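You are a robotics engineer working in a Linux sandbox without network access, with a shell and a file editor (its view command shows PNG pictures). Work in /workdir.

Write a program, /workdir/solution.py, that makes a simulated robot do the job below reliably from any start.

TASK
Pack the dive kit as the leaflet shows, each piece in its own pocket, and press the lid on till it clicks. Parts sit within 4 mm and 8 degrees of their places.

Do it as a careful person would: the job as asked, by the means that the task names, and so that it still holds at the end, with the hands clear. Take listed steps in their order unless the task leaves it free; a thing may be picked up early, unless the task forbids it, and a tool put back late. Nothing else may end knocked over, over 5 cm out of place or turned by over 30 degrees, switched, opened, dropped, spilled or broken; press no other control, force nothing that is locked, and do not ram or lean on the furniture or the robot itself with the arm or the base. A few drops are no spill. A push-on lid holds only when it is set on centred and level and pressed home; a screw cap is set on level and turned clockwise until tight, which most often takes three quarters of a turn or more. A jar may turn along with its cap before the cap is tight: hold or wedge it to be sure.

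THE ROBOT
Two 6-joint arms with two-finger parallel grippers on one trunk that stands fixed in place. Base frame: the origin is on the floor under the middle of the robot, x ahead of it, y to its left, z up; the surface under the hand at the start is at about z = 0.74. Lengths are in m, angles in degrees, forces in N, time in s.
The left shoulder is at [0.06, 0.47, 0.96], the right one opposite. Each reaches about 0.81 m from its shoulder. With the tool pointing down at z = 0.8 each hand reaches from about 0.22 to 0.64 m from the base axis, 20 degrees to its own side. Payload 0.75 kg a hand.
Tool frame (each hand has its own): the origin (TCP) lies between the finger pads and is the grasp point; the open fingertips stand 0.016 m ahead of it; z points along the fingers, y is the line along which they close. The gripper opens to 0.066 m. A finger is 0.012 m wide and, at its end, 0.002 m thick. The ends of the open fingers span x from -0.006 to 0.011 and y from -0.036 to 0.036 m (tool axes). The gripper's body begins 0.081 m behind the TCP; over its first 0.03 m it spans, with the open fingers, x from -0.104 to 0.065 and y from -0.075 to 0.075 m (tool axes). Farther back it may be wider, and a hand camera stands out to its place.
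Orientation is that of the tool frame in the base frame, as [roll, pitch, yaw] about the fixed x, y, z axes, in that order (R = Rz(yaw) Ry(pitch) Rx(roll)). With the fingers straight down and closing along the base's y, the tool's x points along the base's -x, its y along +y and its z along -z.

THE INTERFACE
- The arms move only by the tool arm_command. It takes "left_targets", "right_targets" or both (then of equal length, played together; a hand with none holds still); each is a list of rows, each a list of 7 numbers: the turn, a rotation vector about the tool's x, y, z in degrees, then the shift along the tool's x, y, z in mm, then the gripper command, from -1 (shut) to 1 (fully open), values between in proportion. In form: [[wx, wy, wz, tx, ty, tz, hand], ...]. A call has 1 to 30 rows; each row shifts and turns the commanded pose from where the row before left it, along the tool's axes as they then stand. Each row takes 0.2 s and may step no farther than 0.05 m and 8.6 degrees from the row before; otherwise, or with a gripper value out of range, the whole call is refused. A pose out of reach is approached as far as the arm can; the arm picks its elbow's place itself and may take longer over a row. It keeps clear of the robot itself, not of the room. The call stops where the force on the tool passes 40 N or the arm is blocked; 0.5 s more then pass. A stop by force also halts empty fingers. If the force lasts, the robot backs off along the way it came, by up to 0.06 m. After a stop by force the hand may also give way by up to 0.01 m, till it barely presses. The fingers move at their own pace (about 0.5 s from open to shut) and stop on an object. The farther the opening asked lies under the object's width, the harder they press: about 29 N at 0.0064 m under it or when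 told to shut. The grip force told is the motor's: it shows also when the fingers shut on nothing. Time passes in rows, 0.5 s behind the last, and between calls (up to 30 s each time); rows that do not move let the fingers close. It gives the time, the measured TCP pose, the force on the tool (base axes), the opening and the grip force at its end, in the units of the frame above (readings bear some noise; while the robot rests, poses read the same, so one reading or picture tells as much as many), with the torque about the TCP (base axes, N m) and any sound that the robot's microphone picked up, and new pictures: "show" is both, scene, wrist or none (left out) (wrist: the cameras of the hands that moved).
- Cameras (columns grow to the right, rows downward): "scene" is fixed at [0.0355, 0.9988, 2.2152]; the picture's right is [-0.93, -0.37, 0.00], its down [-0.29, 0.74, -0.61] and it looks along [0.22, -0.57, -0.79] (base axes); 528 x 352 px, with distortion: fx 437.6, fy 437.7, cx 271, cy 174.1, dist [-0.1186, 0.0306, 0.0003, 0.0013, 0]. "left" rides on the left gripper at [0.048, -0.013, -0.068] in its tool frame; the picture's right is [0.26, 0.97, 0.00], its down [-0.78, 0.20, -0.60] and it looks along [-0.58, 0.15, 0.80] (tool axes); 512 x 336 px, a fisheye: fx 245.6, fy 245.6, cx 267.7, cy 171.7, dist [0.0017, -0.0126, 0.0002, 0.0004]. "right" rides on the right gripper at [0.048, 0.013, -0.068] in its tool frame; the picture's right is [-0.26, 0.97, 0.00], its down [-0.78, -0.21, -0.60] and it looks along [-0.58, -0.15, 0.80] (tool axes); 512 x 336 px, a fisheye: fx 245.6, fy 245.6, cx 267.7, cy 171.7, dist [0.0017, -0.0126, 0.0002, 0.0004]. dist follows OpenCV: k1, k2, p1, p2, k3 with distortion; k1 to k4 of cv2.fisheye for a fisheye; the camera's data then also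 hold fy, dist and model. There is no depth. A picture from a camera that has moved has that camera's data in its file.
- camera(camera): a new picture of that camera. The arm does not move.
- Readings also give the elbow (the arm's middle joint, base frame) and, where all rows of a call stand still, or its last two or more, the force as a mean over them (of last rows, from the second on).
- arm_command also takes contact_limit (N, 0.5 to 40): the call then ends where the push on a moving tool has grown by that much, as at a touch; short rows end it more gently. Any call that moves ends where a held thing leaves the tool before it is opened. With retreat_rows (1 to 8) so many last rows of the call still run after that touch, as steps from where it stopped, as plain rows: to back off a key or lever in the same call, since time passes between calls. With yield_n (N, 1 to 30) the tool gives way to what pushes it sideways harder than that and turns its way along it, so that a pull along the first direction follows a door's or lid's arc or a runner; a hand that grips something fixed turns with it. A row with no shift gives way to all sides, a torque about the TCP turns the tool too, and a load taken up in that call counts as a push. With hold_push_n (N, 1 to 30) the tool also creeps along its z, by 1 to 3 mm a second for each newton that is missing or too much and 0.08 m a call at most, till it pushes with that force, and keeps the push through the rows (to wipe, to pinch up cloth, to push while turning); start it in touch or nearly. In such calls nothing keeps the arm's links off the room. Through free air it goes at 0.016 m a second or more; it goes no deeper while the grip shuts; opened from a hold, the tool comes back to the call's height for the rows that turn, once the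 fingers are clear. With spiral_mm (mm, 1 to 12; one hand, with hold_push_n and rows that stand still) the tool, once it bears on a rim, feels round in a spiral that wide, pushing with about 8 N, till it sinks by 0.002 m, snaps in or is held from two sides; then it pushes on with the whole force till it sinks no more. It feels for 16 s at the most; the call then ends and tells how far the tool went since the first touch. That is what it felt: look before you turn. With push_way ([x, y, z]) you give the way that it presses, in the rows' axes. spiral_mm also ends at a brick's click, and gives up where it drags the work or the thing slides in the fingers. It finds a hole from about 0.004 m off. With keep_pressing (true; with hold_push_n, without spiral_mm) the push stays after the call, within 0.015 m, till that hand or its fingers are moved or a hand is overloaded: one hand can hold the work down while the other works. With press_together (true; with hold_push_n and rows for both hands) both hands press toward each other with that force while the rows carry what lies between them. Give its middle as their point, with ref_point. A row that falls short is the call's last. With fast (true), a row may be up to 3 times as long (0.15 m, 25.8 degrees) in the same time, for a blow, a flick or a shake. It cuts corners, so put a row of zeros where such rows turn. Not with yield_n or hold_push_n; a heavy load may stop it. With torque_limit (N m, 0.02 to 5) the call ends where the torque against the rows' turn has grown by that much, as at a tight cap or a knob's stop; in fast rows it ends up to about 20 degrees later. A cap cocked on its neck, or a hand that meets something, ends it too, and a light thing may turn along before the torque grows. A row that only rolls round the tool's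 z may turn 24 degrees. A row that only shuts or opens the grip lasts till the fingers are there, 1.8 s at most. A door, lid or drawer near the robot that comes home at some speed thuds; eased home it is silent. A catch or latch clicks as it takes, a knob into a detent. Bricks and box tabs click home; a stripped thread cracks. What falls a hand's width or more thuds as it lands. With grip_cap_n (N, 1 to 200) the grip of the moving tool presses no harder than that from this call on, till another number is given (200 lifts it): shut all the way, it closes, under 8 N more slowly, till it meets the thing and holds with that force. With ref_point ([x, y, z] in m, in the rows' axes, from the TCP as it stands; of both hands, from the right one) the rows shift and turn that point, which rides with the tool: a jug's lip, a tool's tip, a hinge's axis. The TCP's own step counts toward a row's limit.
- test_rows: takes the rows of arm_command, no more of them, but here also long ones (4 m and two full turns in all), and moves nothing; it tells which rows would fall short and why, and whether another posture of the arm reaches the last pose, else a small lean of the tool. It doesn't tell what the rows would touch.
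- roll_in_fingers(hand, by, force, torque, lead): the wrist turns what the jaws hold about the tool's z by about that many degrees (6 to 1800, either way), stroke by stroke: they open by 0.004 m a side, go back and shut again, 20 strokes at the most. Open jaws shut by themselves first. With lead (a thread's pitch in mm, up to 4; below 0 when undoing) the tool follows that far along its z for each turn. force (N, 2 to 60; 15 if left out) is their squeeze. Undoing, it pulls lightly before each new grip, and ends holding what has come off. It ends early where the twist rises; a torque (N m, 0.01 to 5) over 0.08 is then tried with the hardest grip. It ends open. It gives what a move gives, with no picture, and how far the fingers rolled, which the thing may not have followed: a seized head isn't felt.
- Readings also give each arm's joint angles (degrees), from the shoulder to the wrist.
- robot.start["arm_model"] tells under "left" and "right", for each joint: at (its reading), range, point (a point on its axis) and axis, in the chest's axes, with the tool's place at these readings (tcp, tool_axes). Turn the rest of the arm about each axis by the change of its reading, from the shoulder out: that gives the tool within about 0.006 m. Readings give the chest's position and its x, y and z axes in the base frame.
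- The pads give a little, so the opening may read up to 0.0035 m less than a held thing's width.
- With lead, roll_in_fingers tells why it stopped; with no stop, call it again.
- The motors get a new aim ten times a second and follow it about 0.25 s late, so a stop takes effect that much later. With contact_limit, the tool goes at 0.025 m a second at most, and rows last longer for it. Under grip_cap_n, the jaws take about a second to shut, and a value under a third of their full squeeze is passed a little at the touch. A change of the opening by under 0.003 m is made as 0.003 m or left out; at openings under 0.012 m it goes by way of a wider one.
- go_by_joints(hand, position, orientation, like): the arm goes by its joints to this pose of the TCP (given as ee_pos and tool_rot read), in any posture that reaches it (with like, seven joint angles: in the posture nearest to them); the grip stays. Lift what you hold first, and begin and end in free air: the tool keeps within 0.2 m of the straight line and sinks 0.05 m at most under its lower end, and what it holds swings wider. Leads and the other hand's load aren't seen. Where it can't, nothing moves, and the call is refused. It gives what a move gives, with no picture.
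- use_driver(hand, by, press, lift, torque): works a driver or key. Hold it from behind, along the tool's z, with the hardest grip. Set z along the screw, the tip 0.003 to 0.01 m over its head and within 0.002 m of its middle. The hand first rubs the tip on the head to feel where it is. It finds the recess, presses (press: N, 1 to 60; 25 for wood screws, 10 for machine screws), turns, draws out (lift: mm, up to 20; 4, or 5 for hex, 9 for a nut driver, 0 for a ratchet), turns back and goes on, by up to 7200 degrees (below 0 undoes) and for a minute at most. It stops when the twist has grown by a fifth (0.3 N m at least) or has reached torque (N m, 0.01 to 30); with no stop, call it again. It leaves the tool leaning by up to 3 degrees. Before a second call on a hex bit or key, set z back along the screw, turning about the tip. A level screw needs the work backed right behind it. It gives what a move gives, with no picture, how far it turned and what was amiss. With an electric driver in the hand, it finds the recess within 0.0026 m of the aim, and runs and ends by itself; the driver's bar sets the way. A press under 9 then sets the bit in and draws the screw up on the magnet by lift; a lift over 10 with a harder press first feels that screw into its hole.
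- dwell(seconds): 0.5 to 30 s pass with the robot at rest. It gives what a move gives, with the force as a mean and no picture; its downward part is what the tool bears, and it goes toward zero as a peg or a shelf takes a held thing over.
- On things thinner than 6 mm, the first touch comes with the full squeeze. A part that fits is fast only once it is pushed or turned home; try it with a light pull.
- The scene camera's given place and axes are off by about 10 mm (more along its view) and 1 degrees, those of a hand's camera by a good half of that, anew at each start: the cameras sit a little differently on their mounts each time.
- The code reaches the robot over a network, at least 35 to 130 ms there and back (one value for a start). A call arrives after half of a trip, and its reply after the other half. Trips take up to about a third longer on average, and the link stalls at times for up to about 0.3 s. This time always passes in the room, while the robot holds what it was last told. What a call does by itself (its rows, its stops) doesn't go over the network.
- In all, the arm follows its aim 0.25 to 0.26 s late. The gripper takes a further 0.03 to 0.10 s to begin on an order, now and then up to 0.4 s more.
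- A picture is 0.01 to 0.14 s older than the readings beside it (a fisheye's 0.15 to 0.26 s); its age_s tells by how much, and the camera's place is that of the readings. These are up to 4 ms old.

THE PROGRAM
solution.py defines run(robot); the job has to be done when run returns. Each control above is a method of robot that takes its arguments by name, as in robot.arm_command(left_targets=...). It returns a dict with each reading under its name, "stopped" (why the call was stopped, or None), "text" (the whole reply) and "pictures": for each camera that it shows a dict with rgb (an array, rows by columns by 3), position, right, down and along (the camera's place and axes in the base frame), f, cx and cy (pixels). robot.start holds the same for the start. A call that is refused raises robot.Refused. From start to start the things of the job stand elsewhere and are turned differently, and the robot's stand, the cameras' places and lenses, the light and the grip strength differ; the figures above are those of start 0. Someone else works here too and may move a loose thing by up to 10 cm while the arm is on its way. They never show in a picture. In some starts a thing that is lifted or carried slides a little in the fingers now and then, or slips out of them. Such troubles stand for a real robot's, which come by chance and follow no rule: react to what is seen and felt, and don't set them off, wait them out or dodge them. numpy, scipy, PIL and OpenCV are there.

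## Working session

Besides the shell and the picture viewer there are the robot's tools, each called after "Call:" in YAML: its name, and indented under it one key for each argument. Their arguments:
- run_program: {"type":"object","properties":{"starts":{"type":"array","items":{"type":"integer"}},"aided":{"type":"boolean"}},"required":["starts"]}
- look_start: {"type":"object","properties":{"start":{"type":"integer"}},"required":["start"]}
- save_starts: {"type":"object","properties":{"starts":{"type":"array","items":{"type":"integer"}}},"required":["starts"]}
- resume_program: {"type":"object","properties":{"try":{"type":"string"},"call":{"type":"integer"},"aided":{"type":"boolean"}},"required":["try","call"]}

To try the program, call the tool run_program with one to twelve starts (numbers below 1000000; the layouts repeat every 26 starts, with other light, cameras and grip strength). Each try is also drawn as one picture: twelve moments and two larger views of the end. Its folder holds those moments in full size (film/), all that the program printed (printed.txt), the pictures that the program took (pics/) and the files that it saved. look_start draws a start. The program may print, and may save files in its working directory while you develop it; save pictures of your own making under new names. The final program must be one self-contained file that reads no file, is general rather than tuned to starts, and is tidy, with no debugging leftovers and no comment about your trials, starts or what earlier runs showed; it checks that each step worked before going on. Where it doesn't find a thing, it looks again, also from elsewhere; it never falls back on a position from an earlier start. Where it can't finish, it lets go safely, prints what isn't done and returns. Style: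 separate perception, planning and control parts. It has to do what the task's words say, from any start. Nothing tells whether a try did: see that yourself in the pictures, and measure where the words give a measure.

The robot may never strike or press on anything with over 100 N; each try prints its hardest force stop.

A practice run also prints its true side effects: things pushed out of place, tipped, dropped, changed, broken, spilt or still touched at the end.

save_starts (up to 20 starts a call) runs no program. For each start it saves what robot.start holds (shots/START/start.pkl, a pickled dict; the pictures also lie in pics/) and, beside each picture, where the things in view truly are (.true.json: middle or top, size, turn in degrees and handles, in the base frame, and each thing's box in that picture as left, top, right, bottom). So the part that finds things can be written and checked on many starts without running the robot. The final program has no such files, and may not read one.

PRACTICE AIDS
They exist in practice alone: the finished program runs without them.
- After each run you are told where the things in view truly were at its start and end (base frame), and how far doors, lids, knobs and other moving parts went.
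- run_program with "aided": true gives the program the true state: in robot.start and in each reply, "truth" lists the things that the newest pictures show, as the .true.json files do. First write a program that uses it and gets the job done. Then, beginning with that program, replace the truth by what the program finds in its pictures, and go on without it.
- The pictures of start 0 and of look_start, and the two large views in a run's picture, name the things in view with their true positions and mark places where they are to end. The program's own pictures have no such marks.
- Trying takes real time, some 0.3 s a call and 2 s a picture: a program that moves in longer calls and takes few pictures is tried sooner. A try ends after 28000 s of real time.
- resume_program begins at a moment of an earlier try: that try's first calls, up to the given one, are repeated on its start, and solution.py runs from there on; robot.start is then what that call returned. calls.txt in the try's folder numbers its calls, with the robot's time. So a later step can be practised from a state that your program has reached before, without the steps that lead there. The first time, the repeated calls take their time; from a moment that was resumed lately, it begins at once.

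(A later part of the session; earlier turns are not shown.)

View /workdir/runs/013_start0/film.png

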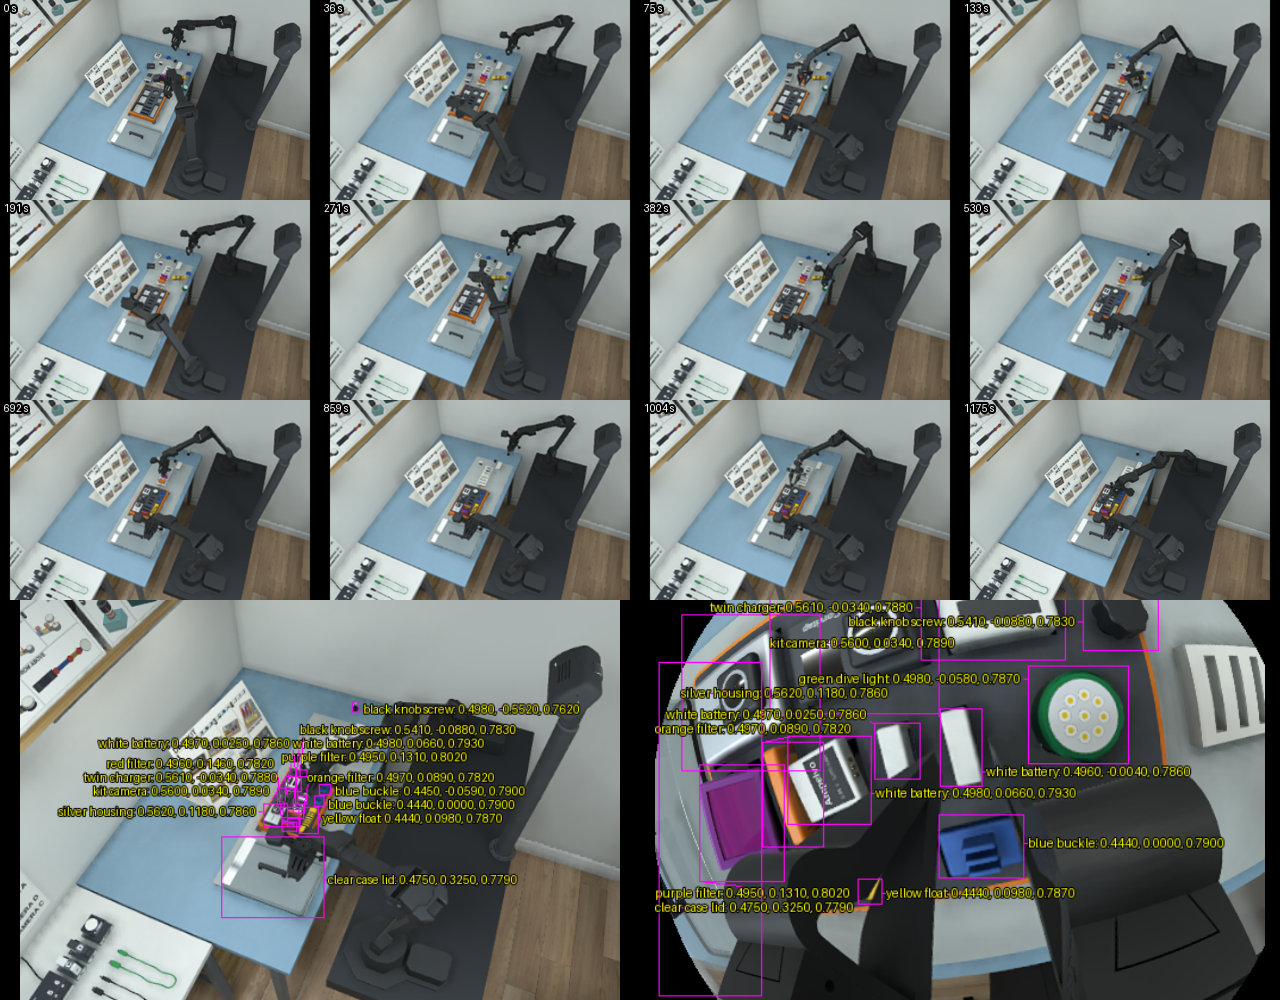

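```bash
cd /workdir && ls -la . src dev && wc -l src/*.py dev/*.py && cat src/00_head.py src/10_geometry.py
```

```text
.:
total 164
drwxr-xr-x 10 agent agent  4096 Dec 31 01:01 .
drwxr-xr-x 22 root  root   4096 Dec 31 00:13 ..
drwxr-xr-x  2 agent agent  4096 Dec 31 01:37 __pycache__
-rw-r--r--  1 agent agent 44830 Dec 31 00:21 alltrue.txt
drwxr-xr-x  2 agent agent  4096 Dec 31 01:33 dev
drwxr-xr-x  2 agent agent  4096 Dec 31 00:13 pics
drwxr-xr-x 17 agent agent  4096 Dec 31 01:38 runs
drwxr-xr-x 28 agent agent  4096 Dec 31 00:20 shots
-rw-r--r--  1 agent agent 76251 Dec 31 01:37 solution.py
drwxr-xr-x  2 agent agent  4096 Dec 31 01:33 src
drwxr-xr-x  3 agent agent  4096 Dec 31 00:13 start0
drwxr-xr-x  2 agent agent  4096 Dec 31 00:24 view

dev:
total 315096
drwxr-xr-x  2 agent agent      4096 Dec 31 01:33 .
drwxr-xr-x 10 agent agent      4096 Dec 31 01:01 ..
-rw-r--r--  1 agent agent      2369 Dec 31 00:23 base.py
-rwxr-xr-x  1 agent agent       145 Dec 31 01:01 build.sh
-rwxr-xr-x  1 agent agent       126 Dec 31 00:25 build_exp.sh
-rw-r--r--  1 agent agent      1946 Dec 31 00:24 cam.py
-rw-r--r--  1 agent agent      1746 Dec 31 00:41 carve.py
-rw-r--r--  1 agent agent      5745 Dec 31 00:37 caseba.py
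-rw-r--r--  1 agent agent      1344 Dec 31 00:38 caseba2.py
-rw-r--r--  1 agent agent      8045 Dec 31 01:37 common.py
-rw-r--r--  1 agent agent      3454 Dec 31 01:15 data.py
-rw-r--r--  1 agent agent      1486 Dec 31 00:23 e1.py
-rw-r--r--  1 agent agent      2574 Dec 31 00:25 e2.py
-rw-r--r--  1 agent agent      1149 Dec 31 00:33 e3.py
-rw-r--r--  1 agent agent       766 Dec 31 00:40 e4.py
-rw-r--r--  1 agent agent      1799 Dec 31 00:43 e5.py
-rw-r--r--  1 agent agent      2851 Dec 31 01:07 e6.py
-rw-r--r--  1 agent agent      1037 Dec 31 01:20 e7.py
-rw-r--r--  1 agent agent       301 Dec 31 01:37 e8.py
-rw-r--r--  1 agent agent       962 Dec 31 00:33 ecommon.py
-rw-r--r--  1 agent agent      1962 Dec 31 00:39 errm.py
-rw-r--r--  1 agent agent      1178 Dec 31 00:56 fing.pkl
-rw-r--r--  1 agent agent       460 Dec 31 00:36 fing0.py
-rw-r--r--  1 agent agent      2743 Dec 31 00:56 fing1.py
-rw-r--r--  1 agent agent      2268 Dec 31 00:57 fing2.py
-rw-r--r--  1 agent agent    243469 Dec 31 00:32 fric.pkl
-rw-r--r--  1 agent agent      1700 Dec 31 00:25 kin.py
-rw-r--r--  1 agent agent      2624 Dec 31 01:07 lib.py
-rw-r--r--  1 agent agent       789 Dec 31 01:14 mkviews.py
-rw-r--r--  1 agent agent       800 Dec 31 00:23 mont.py
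-rw-r--r--  1 agent agent      3790 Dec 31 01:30 plansim.py
-rw-r--r--  1 agent agent      1131 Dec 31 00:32 plot.py
-rw-r--r--  1 agent agent       671 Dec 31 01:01 rec.py
-rw-r--r--  1 agent agent      5214 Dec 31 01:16 shapefit.py
-rw-r--r--  1 agent agent      3357 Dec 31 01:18 shapes_float.pkl
-rw-r--r--  1 agent agent      3934 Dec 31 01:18 shapes_housing.pkl
-rw-r--r--  1 agent agent     70325 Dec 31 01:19 steps.pkl
-rw-r--r--  1 agent agent      1230 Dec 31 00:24 t1.py
-rw-r--r--  1 agent agent      1092 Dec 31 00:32 t2.py
-rw-r--r--  1 agent agent       429 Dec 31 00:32 t3.py
-rw-r--r--  1 agent agent       839 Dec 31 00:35 t4.py
-rw-r--r--  1 agent agent      1472 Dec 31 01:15 t5.py
-rw-r--r--  1 agent agent      1385 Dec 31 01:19 t6.py
-rw-r--r--  1 agent agent       545 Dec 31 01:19 t7.py
-rw-r--r--  1 agent agent       975 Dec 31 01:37 t8.py
-rw-r--r--  1 agent agent      1005 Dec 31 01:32 t9.py
-rw-r--r--  1 agent agent 322141650 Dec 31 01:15 views.pkl

src:
total 96
drwxr-xr-x  2 agent agent  4096 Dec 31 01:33 .
drwxr-xr-x 10 agent agent  4096 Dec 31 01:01 ..
-rw-r--r--  1 agent agent   467 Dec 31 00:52 00_head.py
-rw-r--r--  1 agent agent  6467 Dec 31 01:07 10_geometry.py
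-rw-r--r--  1 agent agent  8656 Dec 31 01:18 20_shapes.py
-rw-r--r--  1 agent agent  2592 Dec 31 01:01 22_gripper.py
-rw-r--r--  1 agent agent  7817 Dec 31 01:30 24_things.py
-rw-r--r--  1 agent agent 12127 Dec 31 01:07 30_vision.py
-rw-r--r--  1 agent agent  4572 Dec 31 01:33 34_calibration.py
-rw-r--r--  1 agent agent  4211 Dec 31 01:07 40_motion.py
-rw-r--r--  1 agent agent 13314 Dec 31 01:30 44_grasping.py
-rw-r--r--  1 agent agent  7011 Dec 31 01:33 60_arm.py
    14 src/00_head.py
   172 src/10_geometry.py
   188 src/20_shapes.py
    57 src/22_gripper.py
   188 src/24_things.py
   258 src/30_vision.py
    96 src/34_calibration.py
    96 src/40_motion.py
   262 src/44_grasping.py
   150 src/60_arm.py
    49 dev/base.py
    33 dev/cam.py
    26 dev/carve.py
    98 dev/caseba.py
    26 dev/caseba2.py
   101 dev/common.py
    47 dev/data.py
    26 dev/e1.py
    54 dev/e2.py
    25 dev/e3.py
    19 dev/e4.py
    30 dev/e5.py
    44 dev/e6.py
    17 dev/e7.py
    10 dev/e8.py
    22 dev/ecommon.py
    41 dev/errm.py
    10 dev/fing0.py
    45 dev/fing1.py
    40 dev/fing2.py
    32 dev/kin.py
    36 dev/lib.py
    14 dev/mkviews.py
    15 dev/mont.py
    53 dev/plansim.py
    19 dev/plot.py
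    14 dev/rec.py
    73 dev/shapefit.py
    28 dev/t1.py
    28 dev/t2.py
    10 dev/t3.py
    13 dev/t4.py
    15 dev/t5.py
    23 dev/t6.py
     9 dev/t7.py
    13 dev/t8.py
    16 dev/t9.py
  2655 total
"""Pack the dive kit as the leaflet shows and press the lid on.

Lengths are in mm and angles in degrees; a pose is a 4 x 4 matrix. The file has
five parts: geometry, models of the things, perception, planning and control,
followed by the job itself.
"""
import itertools
from dataclasses import dataclass, field

import cv2
import numpy as np
from scipy.optimize import least_squares
from scipy.spatial import ConvexHull
from scipy.spatial.transform import Rotation


# ======================================================================
# Geometry
# ======================================================================

X_AXIS, Y_AXIS, Z_AXIS = np.eye(3)


def norm(v):
    return np.linalg.norm(v, axis=-1)


def unit(v):
    return v / (norm(v)[..., None] + 1e-12)


def dot(a, b):
    return (a * b).sum(-1)


def ramp(x, low, high):
    """0 at low, 1 at high and constant beyond."""
    return np.clip((x - low) / (high - low), 0.0, 1.0)


def wrap(angle):
    return (angle + 180.0) % 360.0 - 180.0


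def pose(position=(0, 0, 0), turn=(0, 0, 0)):
    """Poses from positions and rotation vectors; both may be stacked."""
    position, turn = np.asarray(position, float), np.asarray(turn, float)
    stack = np.broadcast_shapes(position.shape, turn.shape)[:-1]
    rotation = Rotation.from_rotvec(turn.reshape(-1, 3), degrees=True).as_matrix()
    result = np.zeros(stack + (4, 4))
    result[..., :3, :3] = rotation.reshape(turn.shape[:-1] + (3, 3))
    result[..., :3, 3] = position
    result[..., 3, 3] = 1.0
    return result


def about(axis, angle):
    return pose(turn=np.multiply.outer(np.asarray(angle, float), axis))


def frame(x_axis, y_axis, position=(0, 0, 0)):
    result = pose(position)
    result[:3, :3] = np.column_stack([x_axis, y_axis, np.cross(x_axis, y_axis)])
    return result


def inverse(T):
    result = np.array(T)
    result[..., :3, :3] = np.swapaxes(T[..., :3, :3], -1, -2)
    result[..., :3, 3] = -np.einsum('...ji,...j->...i', T[..., :3, :3], T[..., :3, 3])
    return result


def carry(T, points):
    """Points given in the frame T (or in each of a stack of frames), seen from outside."""
    moved = np.asarray(points, float) @ np.swapaxes(T[..., :3, :3], -1, -2)
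    return moved + (T[:3, 3] if T.ndim == 2 else T[..., None, :3, 3])


def nudge(T, twist):
    """Shift by twist[:3] and turn about the pose's own origin by twist[3:], in outer axes."""
    twist = np.asarray(twist, float)
    result = pose(turn=twist[..., 3:]) @ T
    result[..., :3, 3] = T[..., :3, 3] + twist[..., :3]
    return result


def raised(T, height):
    return pose((0, 0, height)) @ T


def twist_between(start, end):
    """The twist that nudges start to end."""
    turn = end[..., :3, :3] @ np.swapaxes(start[..., :3, :3], -1, -2)
    vector = Rotation.from_matrix(turn.reshape(-1, 3, 3)).as_rotvec(degrees=True)
    return np.concatenate([end[..., :3, 3] - start[..., :3, 3],
                           vector.reshape(turn.shape[:-2] + (3,))], -1)


def gap(a, b):
    """Distance and angle between two poses."""
    twist = twist_between(a, b)
    return norm(twist[..., :3]), norm(twist[..., 3:])


def angle_between(a, b):
    return np.degrees(np.arccos(np.clip(dot(unit(a), unit(b)), -1.0, 1.0)))


def heading(v):
    return np.degrees(np.arctan2(v[..., 1], v[..., 0]))


def spread(*sigmas):
    """Information matrix of independent errors."""
    return np.diag(1.0 / np.square(np.array(sigmas, float)))


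class Kinematics:
    """One arm: the ideal chain that the readings follow, and its calibrated true counterpart."""

    ELBOW = np.array([59.55, 0.0, 300.0])
    FOREARM, HAND = 300.0, 200.0
    LOWEST = np.array([-170.0, -60.0, 17.0, -125.0, 12.0, -170.0])
    HIGHEST = np.array([170.0, 68.5, 165.0, 125.0, 106.0, 170.0])

    def __init__(self, side):
        self.sign = 1.0 if side == 'right' else -1.0
        self.shoulder = np.array([60.0, -470.0 * self.sign, 960.0])
        self.axes = np.array([self.sign * Z_AXIS, Y_AXIS, Y_AXIS,
                              self.sign * Z_AXIS, Y_AXIS, self.sign * Z_AXIS])
        self.links = pose([self.shoulder, (0, 0, 0), self.ELBOW,
                           (0, 0, self.FOREARM), (0, 0, 0), (0, 0, 0)])
        self.offsets = np.zeros(6)
        self.stand = np.eye(4)
        self.flange = np.eye(4)

    def chain(self, joints):
        """Ideal frames of the six joints and of the tool."""
        frames, current = [], np.eye(4)
        for index, (link, axis) in enumerate(zip(self.links, self.axes)):
            current = current @ link @ about(axis, joints[..., index])
            frames.append(current)
        return frames + [current @ pose((0, 0, self.HAND))]

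    def ideal_tool(self, joints):
        return self.chain(joints)[-1]

    def ideal_joints(self, tool):
        """Elbow-up, wrist-down solution; NaN where the wrist is out of reach."""
        wrist = tool[..., :3, 3] - self.HAND * tool[..., :3, 2] - self.shoulder
        upper, crook = norm(self.ELBOW), np.arctan2(self.ELBOW[0], self.ELBOW[2])
        cosine = (dot(wrist, wrist) - upper ** 2 - self.FOREARM ** 2) / (2 * upper * self.FOREARM)
        bend = np.arccos(np.where(np.abs(cosine) <= 1.0, cosine, np.nan))
        waist = np.arctan2(wrist[..., 1], wrist[..., 0])
        lift = (np.arctan2(norm(wrist[..., :2]), wrist[..., 2])
                - np.arctan2(self.FOREARM * np.sin(bend), upper + self.FOREARM * np.cos(bend)))
        pitch = lift + bend
        out = np.stack([np.cos(waist), np.sin(waist), 0 * waist], -1)
        cos, sin = np.cos(pitch)[..., None], np.sin(pitch)[..., None]
        forearm = np.stack([cos * out - sin * Z_AXIS, np.cross(Z_AXIS, out),
                            sin * out + cos * Z_AXIS], -2)
        hand = forearm @ tool[..., :3, :3]
        return np.degrees(np.stack([
            self.sign * waist, lift - crook, bend + crook,
            self.sign * np.arctan2(hand[..., 1, 2], hand[..., 0, 2]),
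            np.arccos(np.clip(hand[..., 2, 2], -1.0, 1.0)),
            self.sign * np.arctan2(hand[..., 2, 1], -hand[..., 2, 0])], -1))

    def tool(self, joints):
        return self.stand @ self.ideal_tool(joints + self.offsets) @ self.flange

    def joints(self, tool):
        return self.ideal_joints(inverse(self.stand) @ tool @ inverse(self.flange)) - self.offsets

    def jacobian(self, joints):
        """Twist of the tool for one degree of each joint."""
        frames = self.chain(joints + self.offsets)
        axes = np.array([T[:3, :3] @ axis for T, axis in zip(frames, self.axes)])
        levers = frames[-1][:3, 3] - np.array([T[:3, 3] for T in frames[:-1]])
        return np.vstack([np.radians(np.cross(axes, levers)).T, axes.T])

    def margin(self, joints):
        """Degrees left to the nearest joint limit; negative where out of reach."""
        room = np.minimum(joints - self.LOWEST, self.HIGHEST - joints).min(-1)
        return np.nan_to_num(room, nan=-99.0)
```

```bash
cd /workdir && cat src/20_shapes.py src/22_gripper.py
```

```text
# ======================================================================
# Models: shapes
# ======================================================================

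ANY, DARK, WHITE, SILVER, YELLOW, GREEN, BLUE, RED, PURPLE, ORANGE = range(10)
SAMPLE_STEP = 2.5


@dataclass
class Edges:
    """Points along a shape's edges, with the normals of the two faces that meet there."""
    point: np.ndarray
    tangent: np.ndarray
    left: np.ndarray
    right: np.ndarray
    inward: np.ndarray      # towards the tone of a painted edge; zero for the edge of a solid
    radius: np.ndarray
    tone: np.ndarray
    crisp: np.ndarray       # whether the edge also shows between two visible faces
    floor: np.ndarray       # a pocket's floor edge: its mouth as x, y, half sizes and height
    owner: np.ndarray       # index of the edge's solid in its shape; -1 for a painted edge

    @staticmethod
    def along(start, end, left, right, tone, radius=0.0, inward=(0, 0, 0), crisp=False,
              floor=(0, 0, 0, 0, 0), step=SAMPLE_STEP):
        length = norm(end - start)
        count = int(length / step + 0.5) or int(length > 0.3 * step)
        share = (np.arange(count) + 0.5) / max(count, 1)
        shared = (unit(end - start), left, right, inward, radius, tone, crisp, floor, -1)
        return Edges(start + share[:, None] * (end - start),
                     *(np.repeat(np.array([value]), count, 0) for value in shared))

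    @staticmethod
    def join(pieces):
        return Edges(*map(np.concatenate, zip(*(vars(piece).values() for piece in pieces))))

    def __getitem__(self, chosen):
        return Edges(*(values[chosen] for values in vars(self).values()))


class Solid:
    """A convex body: the hull of some corners, grown all round by a radius."""

    def __init__(self, corners, tone=ANY, radius=0.0):
        self.corners, self.tone, self.radius = np.array(corners, float), tone, radius
        self.hull = ConvexHull(self.corners)
        planes = self.hull.equations
        planes = planes[np.unique(planes.round(5) + 0.0, axis=0, return_index=True)[1]]
        self.normals, self.offsets = planes[:, :3], radius - planes[:, 3]
        self.extent = norm(self.corners).max() + radius

    def edges(self, step=SAMPLE_STEP):
        normals, pieces = self.hull.equations[:, :3], []
        for face, neighbours in enumerate(self.hull.neighbors):
            for opposite, other in enumerate(neighbours):
                fold = angle_between(normals[face], normals[other])
                if other > face and fold > 1.0:
                    start, end = self.corners[np.delete(self.hull.simplices[face], opposite)]
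                    pieces.append(Edges.along(
                        start, end, normals[face], normals[other], self.tone, self.radius,
                        crisp=fold > 50 and self.radius < 1.3, step=step))
        return Edges.join(pieces)

    def blocks(self, eye, points, margin):
        """Whether the sight lines from eye to the points pass through the body grown by margin."""
        room = self.offsets + margin - self.normals @ eye
        rate = (points - eye) @ self.normals.T
        crossing = room / np.where(np.abs(rate) < 1e-9, 1e-9, rate)
        enter = np.where(rate < 0, crossing, 0.0).max(-1)
        leave = np.where(rate >= 0, crossing, 1.0).min(-1)
        return np.maximum(enter, 0.0) < np.minimum(leave, 1.0)

    def distance(self, points):
        """A lower bound of the distance from the body, negative inside."""
        return (points @ self.normals.T - self.offsets).max(-1)


def rectangle(width, depth, x=0.0, y=0.0, corner=0.0):
    """Outline, anticlockwise, optionally with round corners."""
    arc = np.radians(np.linspace(0, 90, 5) if corner else [45.0])
    outline = []
    for quarter, (sx, sy) in enumerate([(1, 1), (-1, 1), (-1, -1), (1, -1)]):
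        turn = arc + quarter * np.pi / 2
        centre = (x + sx * (width / 2 - corner), y + sy * (depth / 2 - corner))
        outline.append(centre + corner * np.column_stack([np.cos(turn), np.sin(turn)]))
    return np.vstack(outline)


def circle(diameter, x=0.0, y=0.0, sides=24):
    turn = np.arange(sides) * 2 * np.pi / sides
    return (x, y) + diameter / 2 * np.column_stack([np.cos(turn), np.sin(turn)])


def at_height(outline, z):
    return np.column_stack([outline, np.full(len(outline), float(z))])


def prism(outline, bottom, top, tone=ANY, radius=0.0):
    return Solid(np.vstack([at_height(outline, bottom + radius),
                            at_height(outline, top - radius)]), tone, radius)


def box(width, depth, bottom, top, tone=ANY, radius=0.0, x=0.0, y=0.0):
    return prism(rectangle(width - 2 * radius, depth - 2 * radius, x, y),
                 bottom, top, tone, radius)


def cylinder(diameter, bottom, top, tone=ANY, radius=0.0, x=0.0, y=0.0, sides=24):
    return prism(circle(diameter - 2 * radius, x, y, sides), bottom, top, tone, radius)


def painted(outline, z, tone, face=np.eye(4), outside=False, floor=(0, 0, 0, 0, 0),
            step=SAMPLE_STEP):
    """Border of a patch at height z of the frame face; the tone lies inside or outside it."""
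    corners, normal = carry(face, at_height(outline, z)), face[:3, 2]
    side = -1.0 if outside else 1.0
    return Edges.join([
        Edges.along(start, end, normal, normal, tone, floor=floor, step=step,
                    inward=side * unit(np.cross(normal, end - start)))
        for start, end in zip(corners, np.roll(corners, -1, 0))])


@dataclass
class Contour:
    """The edges of a shape that show from one side, in the shape's frame."""
    point: np.ndarray
    tangent: np.ndarray
    outward: np.ndarray     # across the edge and the sight line, away from the tone
    tone: np.ndarray
    certain: np.ndarray     # outlines and painted edges, as opposed to mere creases

    def __getitem__(self, chosen):
        return Contour(*(values[chosen] for values in vars(self).values()))


class Shape:
    """Convex solids with painted patches."""

    def __init__(self, solids, patches=(), step=SAMPLE_STEP):
        self.solids = solids
        pieces = [solid.edges(step) for solid in solids]
        for index, piece in enumerate(pieces):
            piece.owner[:] = index
        self.edges = Edges.join(pieces + list(patches))
        self.low = np.min([solid.corners.min(0) - solid.radius for solid in solids], 0)
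        self.high = np.max([solid.corners.max(0) + solid.radius for solid in solids], 0)
        self.size = self.high - self.low
        self.extent = max(solid.extent for solid in solids)

    def blocks(self, eye, points, margin):
        return np.any([solid.blocks(eye, points, margin) for solid in self.solids], 0)

    def distance(self, points):
        return np.min([solid.distance(points) for solid in self.solids], 0)

    def bottom(self, placed):
        """Height of the lowest point at a pose or a stack of poses."""
        return np.min([carry(placed, solid.corners)[..., 2].min(-1) - solid.radius
                       for solid in self.solids], 0)

    def contour(self, eye):
        edges = self.edges
        sight = unit(eye - edges.point)
        facing = np.stack([dot(edges.left, sight), dot(edges.right, sight)])
        paint = edges.inward.any(1)
        outline = ~paint & (facing[0] * facing[1] <= 0)
        front = (facing.min(0) > 0.15) & (paint | edges.crisp)
        edges, sight, outline, paint = (values[outline | front]
                                        for values in (edges, sight, outline, paint))
        across = unit(np.cross(edges.tangent, sight))
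        middle = unit(edges.left + edges.right)
        outward = across * np.sign(dot(across, np.where(paint[:, None], -edges.inward, middle)))[:, None]
        point = edges.point + edges.radius[:, None] * np.where(outline[:, None], outward, middle)
        covered = np.zeros(len(point), bool)
        for index, solid in enumerate(self.solids):
            foreign = edges.owner != index
            covered |= foreign & solid.blocks(eye, point + outline[:, None] * 0.5 * outward, -0.15)
            alike = foreign & outline & (edges.tone == solid.tone)
            if alike.any():
                outline &= ~(alike & solid.blocks(eye, point + outward - 200 * sight, 0.0))
        sunk = edges.floor[:, 2] > 0
        if sunk.any():
            mouth, start = edges.floor[sunk], point[sunk]
            top = start + sight[sunk] * ((mouth[:, 4] - start[:, 2]) / sight[sunk, 2])[:, None]
            covered[sunk] = (np.abs(top[:, :2] - mouth[:, :2]) > mouth[:, 2:4] - 1.5).any(1)
        return Contour(point, edges.tangent, outward, edges.tone, outline | paint)[~covered]


# ======================================================================
# Models: the gripper (tool frame)
# ======================================================================

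FULL_OPENING = 66.0
TIP = np.array([2.3, 0.0, 16.0])        # midway between the fingertips


def finger_section(z, outer_z=None):
    """Corners of the finger on the +y side, shut, where its inner face is at height z."""
    corners = []
    for level, start, slope in ((z, -0.15, 0.084), (z if outer_z is None else outer_z, 0.75, 0.412)):
        back = TIP[2] - level
        corners += [(x, start + slope * back, level) for x in (-2.7 - 0.32 * back, 7.35 + 0.22 * back)]
    return corners


def both_fingers(corners, opening):
    return [(np.array(corners) + (0, opening / 2, 0)) * (1, side, 1) for side in (1, -1)]


def fingertips(opening):
    """The straight ends of the fingers, whose outlines tell where the camera sits."""
    wedge = finger_section(TIP[2]) + finger_section(-32.0)
    shape = Shape([Solid(corners, DARK) for corners in both_fingers(wedge, opening)], step=1.2)
    shape.edges.crisp[:] = False
    shape.edges = shape.edges[shape.edges.point[:, 2] > -14]
    return shape


def whole_fingers(opening):
    """All of the fingers that the hand's camera can see."""
    wedge = finger_section(TIP[2]) + finger_section(-90.0, -37.0)
    ring = [(x, y, z) for x, z in circle(21, 17, -49.5, sides=12) for y in (18, 25.5)]
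    root = [(x, y, z) for x in (-25, 18.5) for y, z in ((12, -54), (27, -51), (6, -85), (26, -85))]
    return Shape([Solid(corners) for piece in (wedge, ring, root)
                  for corners in both_fingers(piece, opening)], step=20)


def gripper_balls(opening):
    """Centres and radii of balls that stand for the hand in collision checks."""
    balls = []
    for z in (16, 12, 7, 1, -6, -15, -25, -37):
        corners = np.array(finger_section(z))
        if z < 5:
            corners = np.vstack([corners, (corners[::2] + corners[1::2]) / 2])
        balls += [(*point, 0.05 * (TIP[2] - z)) for point in np.vstack(both_fingers(corners, opening))]
    roots = [(17, 22, -50), (-16, 19, -55), (0, 19, -68)]
    balls += [(*point, 17) for point in np.vstack(both_fingers(roots, opening))]
    balls += [(x, y, -85, 20) for x in (-12, 12) for y in (-64, -32, 0, 32, 64)]
    balls += [(x, y, z, 20) for x, z in ((-50, -100), (-90, -107), (-100, -122)) for y in (-14, 14)]
    balls += [(50, y, -84, 19) for y in (-13, 13)]
    balls += [(0, 0, z, 42) for z in (-125, -165, -205)]
    balls = np.array(balls, float)
    return balls[:, :3], balls[:, 3]
```

```bash
cd /workdir && cat src/24_things.py
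```

```text
# ======================================================================
# Models: the case and the kit
# ======================================================================

TABLE_TOP = 740.0
BOARD_TOP = 748.0

# The case's frame lies on the foam: x to the right as in the leaflet, y away from the robot.
FOAM_TOP = 788.0
FOAM = rectangle(269.2, 179.6)


@dataclass(frozen=True)
class Pocket:
    x: float
    y: float
    width: float
    length: float
    depth: float
    round: bool = False

    def edges(self):
        if self.round:
            return [painted(circle(self.width, self.x, self.y), 0, DARK, outside=True, step=3)]
        outline = rectangle(self.width, self.length, self.x, self.y)
        mouth = (self.x, self.y, self.width / 2, self.length / 2, 0)
        rim = painted(outline, 0, DARK, outside=True, step=4)
        floor = painted(outline, -self.depth, DARK, outside=True, floor=mouth, step=6)
        return [rim, floor] if self.width > 20 else [rim]


POCKETS = {
    'housing': [Pocket(-88, 50, 82.7, 60.8, 22)],
    'camera': [Pocket(-4, 50, 67.7, 48.7, 14)],
    'charger': [Pocket(64, 50, 51.6, 45.6, 14)],
    'light': [Pocket(88, -14, 41.5, 41.5, 16, True)],
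    'buckle': [Pocket(x, -66, 41.6, 27.7, 11) for x in (30, 90)],
    'float': [Pocket(-68, -66, 111.7, 30.1, 15)],
    'red filter': [Pocket(-115, -14, 11.4, 53.5, 26)],
    'purple filter': [Pocket(-87, -14, 11.4, 53.5, 26)],
    'orange filter': [Pocket(-59, -14, 11.4, 53.5, 26)],
    'screw': [Pocket(118, y, 11, 11, 30, True) for y in (68, 30)],
    'battery': [Pocket(x, -14, 12.5, 33.5, 18) for x in (-22, 6, 34)],
}


CASE = Shape([box(286, 196, BOARD_TOP - FOAM_TOP, 0)])
CASE.edges = Edges.join([painted(FOAM, 0, DARK, step=6)] + [
    edges for pockets in POCKETS.values() for pocket in pockets for edges in pocket.edges()])

# The fixture that the case sits in and the furniture around it, in the case's frame.
TABLE = box(3000, 3000, -500, TABLE_TOP - FOAM_TOP)
BOARD = box(880, 330, TABLE_TOP - FOAM_TOP, BOARD_TOP - FOAM_TOP, x=50, y=-18)
CRADLE = box(304, 214, BOARD_TOP - FOAM_TOP, -24)
RACK = box(210, 70, BOARD_TOP - FOAM_TOP, -24, x=293, y=-10)
SCREW_BLOCK = box(80, 34, BOARD_TOP - FOAM_TOP, -18, x=435, y=-74)
SIDE_WALL = box(400, 3000, -500, 1000, x=870)
LEAFLET = Solid([(x, y + lean, z) for x, y in ((-160, 275), (285, 208), (285, 500), (-160, 500))
                 for z, lean in ((-50, 0), (230, 60))])
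FURNITURE = (TABLE, BOARD, CRADLE, CASE, RACK, SCREW_BLOCK, SIDE_WALL, LEAFLET)


@dataclass(frozen=True)
class Grip:
    """A block of a part whose two faces across an axis the fingers may take."""
    low: tuple
    high: tuple
    axis: int
    cost: float = 0.0


UPRIGHT, UPSIDE_DOWN = np.eye(4), about(X_AXIS, 180)
ON_SIDE = [about(X_AXIS, 90), about(X_AXIS, -90)]
ON_END = [about(Y_AXIS, 90), about(Y_AXIS, -90)]
ROUND = 24


@dataclass(eq=False)
class Kind:
    """A kind of part. Its frame lies in its middle, with z up as it sits in its pocket."""
    name: str
    tone: int
    shape: Shape
    grips: list
    folds: int              # it looks the same after this fraction of a turn about its z
    rests: list             # ways to lie on a flat top, the usual ones first
    usual_rests: int = 1
    turn: float = 0.0       # about z, from the case's frame to the packed part's

    @property
    def twins(self):
        return about(Z_AXIS, np.arange(self.folds) * 360 / self.folds)


def housing():
    latch = painted(rectangle(21.8, 21.4, 0, -5.4), 40.2, DARK, frame(-Y_AXIS, Z_AXIS))
    ring = painted(circle(23.4, 15.2), 19.7, DARK, outside=True)
    shape = Shape([box(80.4, 58.3, -20, 11, SILVER, 5.7), box(33.5, 33.5, 6, 19.7, DARK, 4.2, 15.2)],
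                  [ring, latch])
    grips = [Grip((-37, -29, -17), (37, 29, 9), 1), Grip((-37, -26, -20), (-6, 26, 11), 2, 2)]
    return Kind('housing', SILVER, shape, grips, 1, [UPRIGHT, *ON_END, *ON_SIDE, UPSIDE_DOWN])


def action_camera():
    rings = [painted(circle(23.4, 15, -4.1), 15.8, DARK, outside=True),
             painted(circle(18.4, 15, -4.1), 15.8, DARK)]
    shape = Shape([box(65.7, 45.7, -15.5, 9.6, DARK, 3.5), box(26.7, 26.7, 7, 15.8, DARK, 2.2, 15, -4.1)],
                  rings)
    grips = [Grip((-31, -23, -14), (31, 23, 8), 1), Grip((-31, -21, -15.5), (-3, 21, 9.5), 2, 2)]
    return Kind('camera', DARK, shape, grips, 1, [UPRIGHT, *ON_END, *ON_SIDE, UPSIDE_DOWN])


def charger():
    slots = [painted(rectangle(33.6, 11.6, 0, y), 14, DARK) for y in (9, -9)]
    grips = [Grip((-23, -22, -12), (23, 22, 12), 1), Grip((-25, -20, -12), (25, 20, 12), 0)]
    return Kind('charger', WHITE, Shape([box(50, 44, -14, 14, WHITE, 4.1)], slots), grips, 2,
                [UPRIGHT, ON_SIDE[0], ON_END[0], UPSIDE_DOWN])


def dive_light():
    shape = Shape([cylinder(39.6, -15, 14.3, GREEN, 1.5, sides=32)],
                  [painted(circle(32.4, sides=32), 15, GREEN, outside=True)])
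    return Kind('light', GREEN, shape, [Grip((-4, -20, -14), (4, 20, 13.5), 1)], ROUND,
                [UPRIGHT, ON_SIDE[0], UPSIDE_DOWN])


def buckle():
    prongs = [box(15.2, 2.9, -1.5, 12.6, BLUE, 0.8, 0, y) for y in (-6.35, 0, 6.35)]
    grips = [Grip((-7.5, -7.8, -1), (7.5, 7.8, 12.6), 1), Grip((-7.6, -7.8, -1), (7.6, 7.8, 12.6), 0, 0.5),
             Grip((-19, -13, -13), (19, 13, -0.5), 1), Grip((-20, -12, -13), (20, 12, -0.5), 0)]
    return Kind('buckle', BLUE, Shape([box(39.6, 25.6, -13, -0.4, BLUE, 1.9), *prongs]), grips, 2,
                [UPRIGHT, ON_SIDE[0], ON_END[0], UPSIDE_DOWN])


def dive_float():
    bands = Edges.join([painted(rectangle(4.5, 14, x), 14, DARK, about(X_AXIS, roll))
                        for x in (-30, 30) for roll in range(0, 360, 90)])
    shape = Shape([box(109.5, 27.5, -14, 14, YELLOW, 6.6)], [bands[np.abs(bands.tangent[:, 0]) < 0.5]])
    return Kind('float', YELLOW, shape, [Grip((-50, -14, -11), (50, 14, 11), 1)], 2, [UPRIGHT])


def colour_filter(name, tone):
    grips = [Grip((-25, -5, -21), (25, 5, 21), 1), Grip((-26, -5, -21), (26, 5, 21), 0, 1)]
    return Kind(name, tone, Shape([box(51.5, 9.7, -22, 22, tone, 2.1)]), grips, 2,
                [UPRIGHT, ON_SIDE[0], ON_END[0]], turn=90)


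def knob_screw():
    shape = Shape([cylinder(25.2, 9.8, 22.5, DARK, 2.3), cylinder(9.5, -6, 10.3, DARK, 0.3, sides=16),
                   cylinder(4.5, -22, -5.5, ANY, 0.3, sides=12)], step=2)
    return Kind('screw', DARK, shape, [Grip((-5, -12.5, 9.8), (5, 12.5, 22.5), 1)], ROUND,
                [ON_SIDE[0], UPSIDE_DOWN], usual_rests=2)


def battery():
    labels = [painted(rectangle(26.6, 19.4, 0, -3.9), 5.45, DARK, frame(way * X_AXIS, Z_AXIS))
              for way in (1, -1)]
    grips = [Grip((-15.5, -5.5, -16.5), (15.5, 5.5, 16.5), 1),
             Grip((-16, -5.5, -16.5), (16, 5.5, 16.5), 0, 1)]
    return Kind('battery', WHITE, Shape([box(31.8, 10.9, -17, 16.9, WHITE, 1.2)], labels), grips, 2,
                [UPRIGHT, ON_SIDE[0], ON_END[0], UPSIDE_DOWN], usual_rests=3, turn=90)


def clear_lid():
    handle = [box(95.3, 15.6, 20, 31, DARK, 2.3)] + [box(11.6, 15.6, 3, 22, DARK, 2.3, x) for x in (-42, 42)]
    shape = Shape(handle + [box(290, 200, -31, 3)])
    return Kind('lid', DARK, shape, [Grip((-34, -7.8, 20), (34, 7.8, 31), 1)], 2, [UPRIGHT])


# The kit in the leaflet's order.
KIT = [housing(), action_camera(), charger(), dive_light(), buckle(), dive_float(),
       colour_filter('red filter', RED), colour_filter('purple filter', PURPLE),
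       colour_filter('orange filter', ORANGE), knob_screw(), battery()]
LID = clear_lid()


def seat_in(pocket, kind):
    """The pose of a packed part in the case's frame."""
    return pose((pocket.x, pocket.y, -pocket.depth - kind.shape.low[2]), (0, 0, kind.turn))


@dataclass(eq=False)
class Part:
    kind: Kind
    pose: np.ndarray
    packed: bool = False
```

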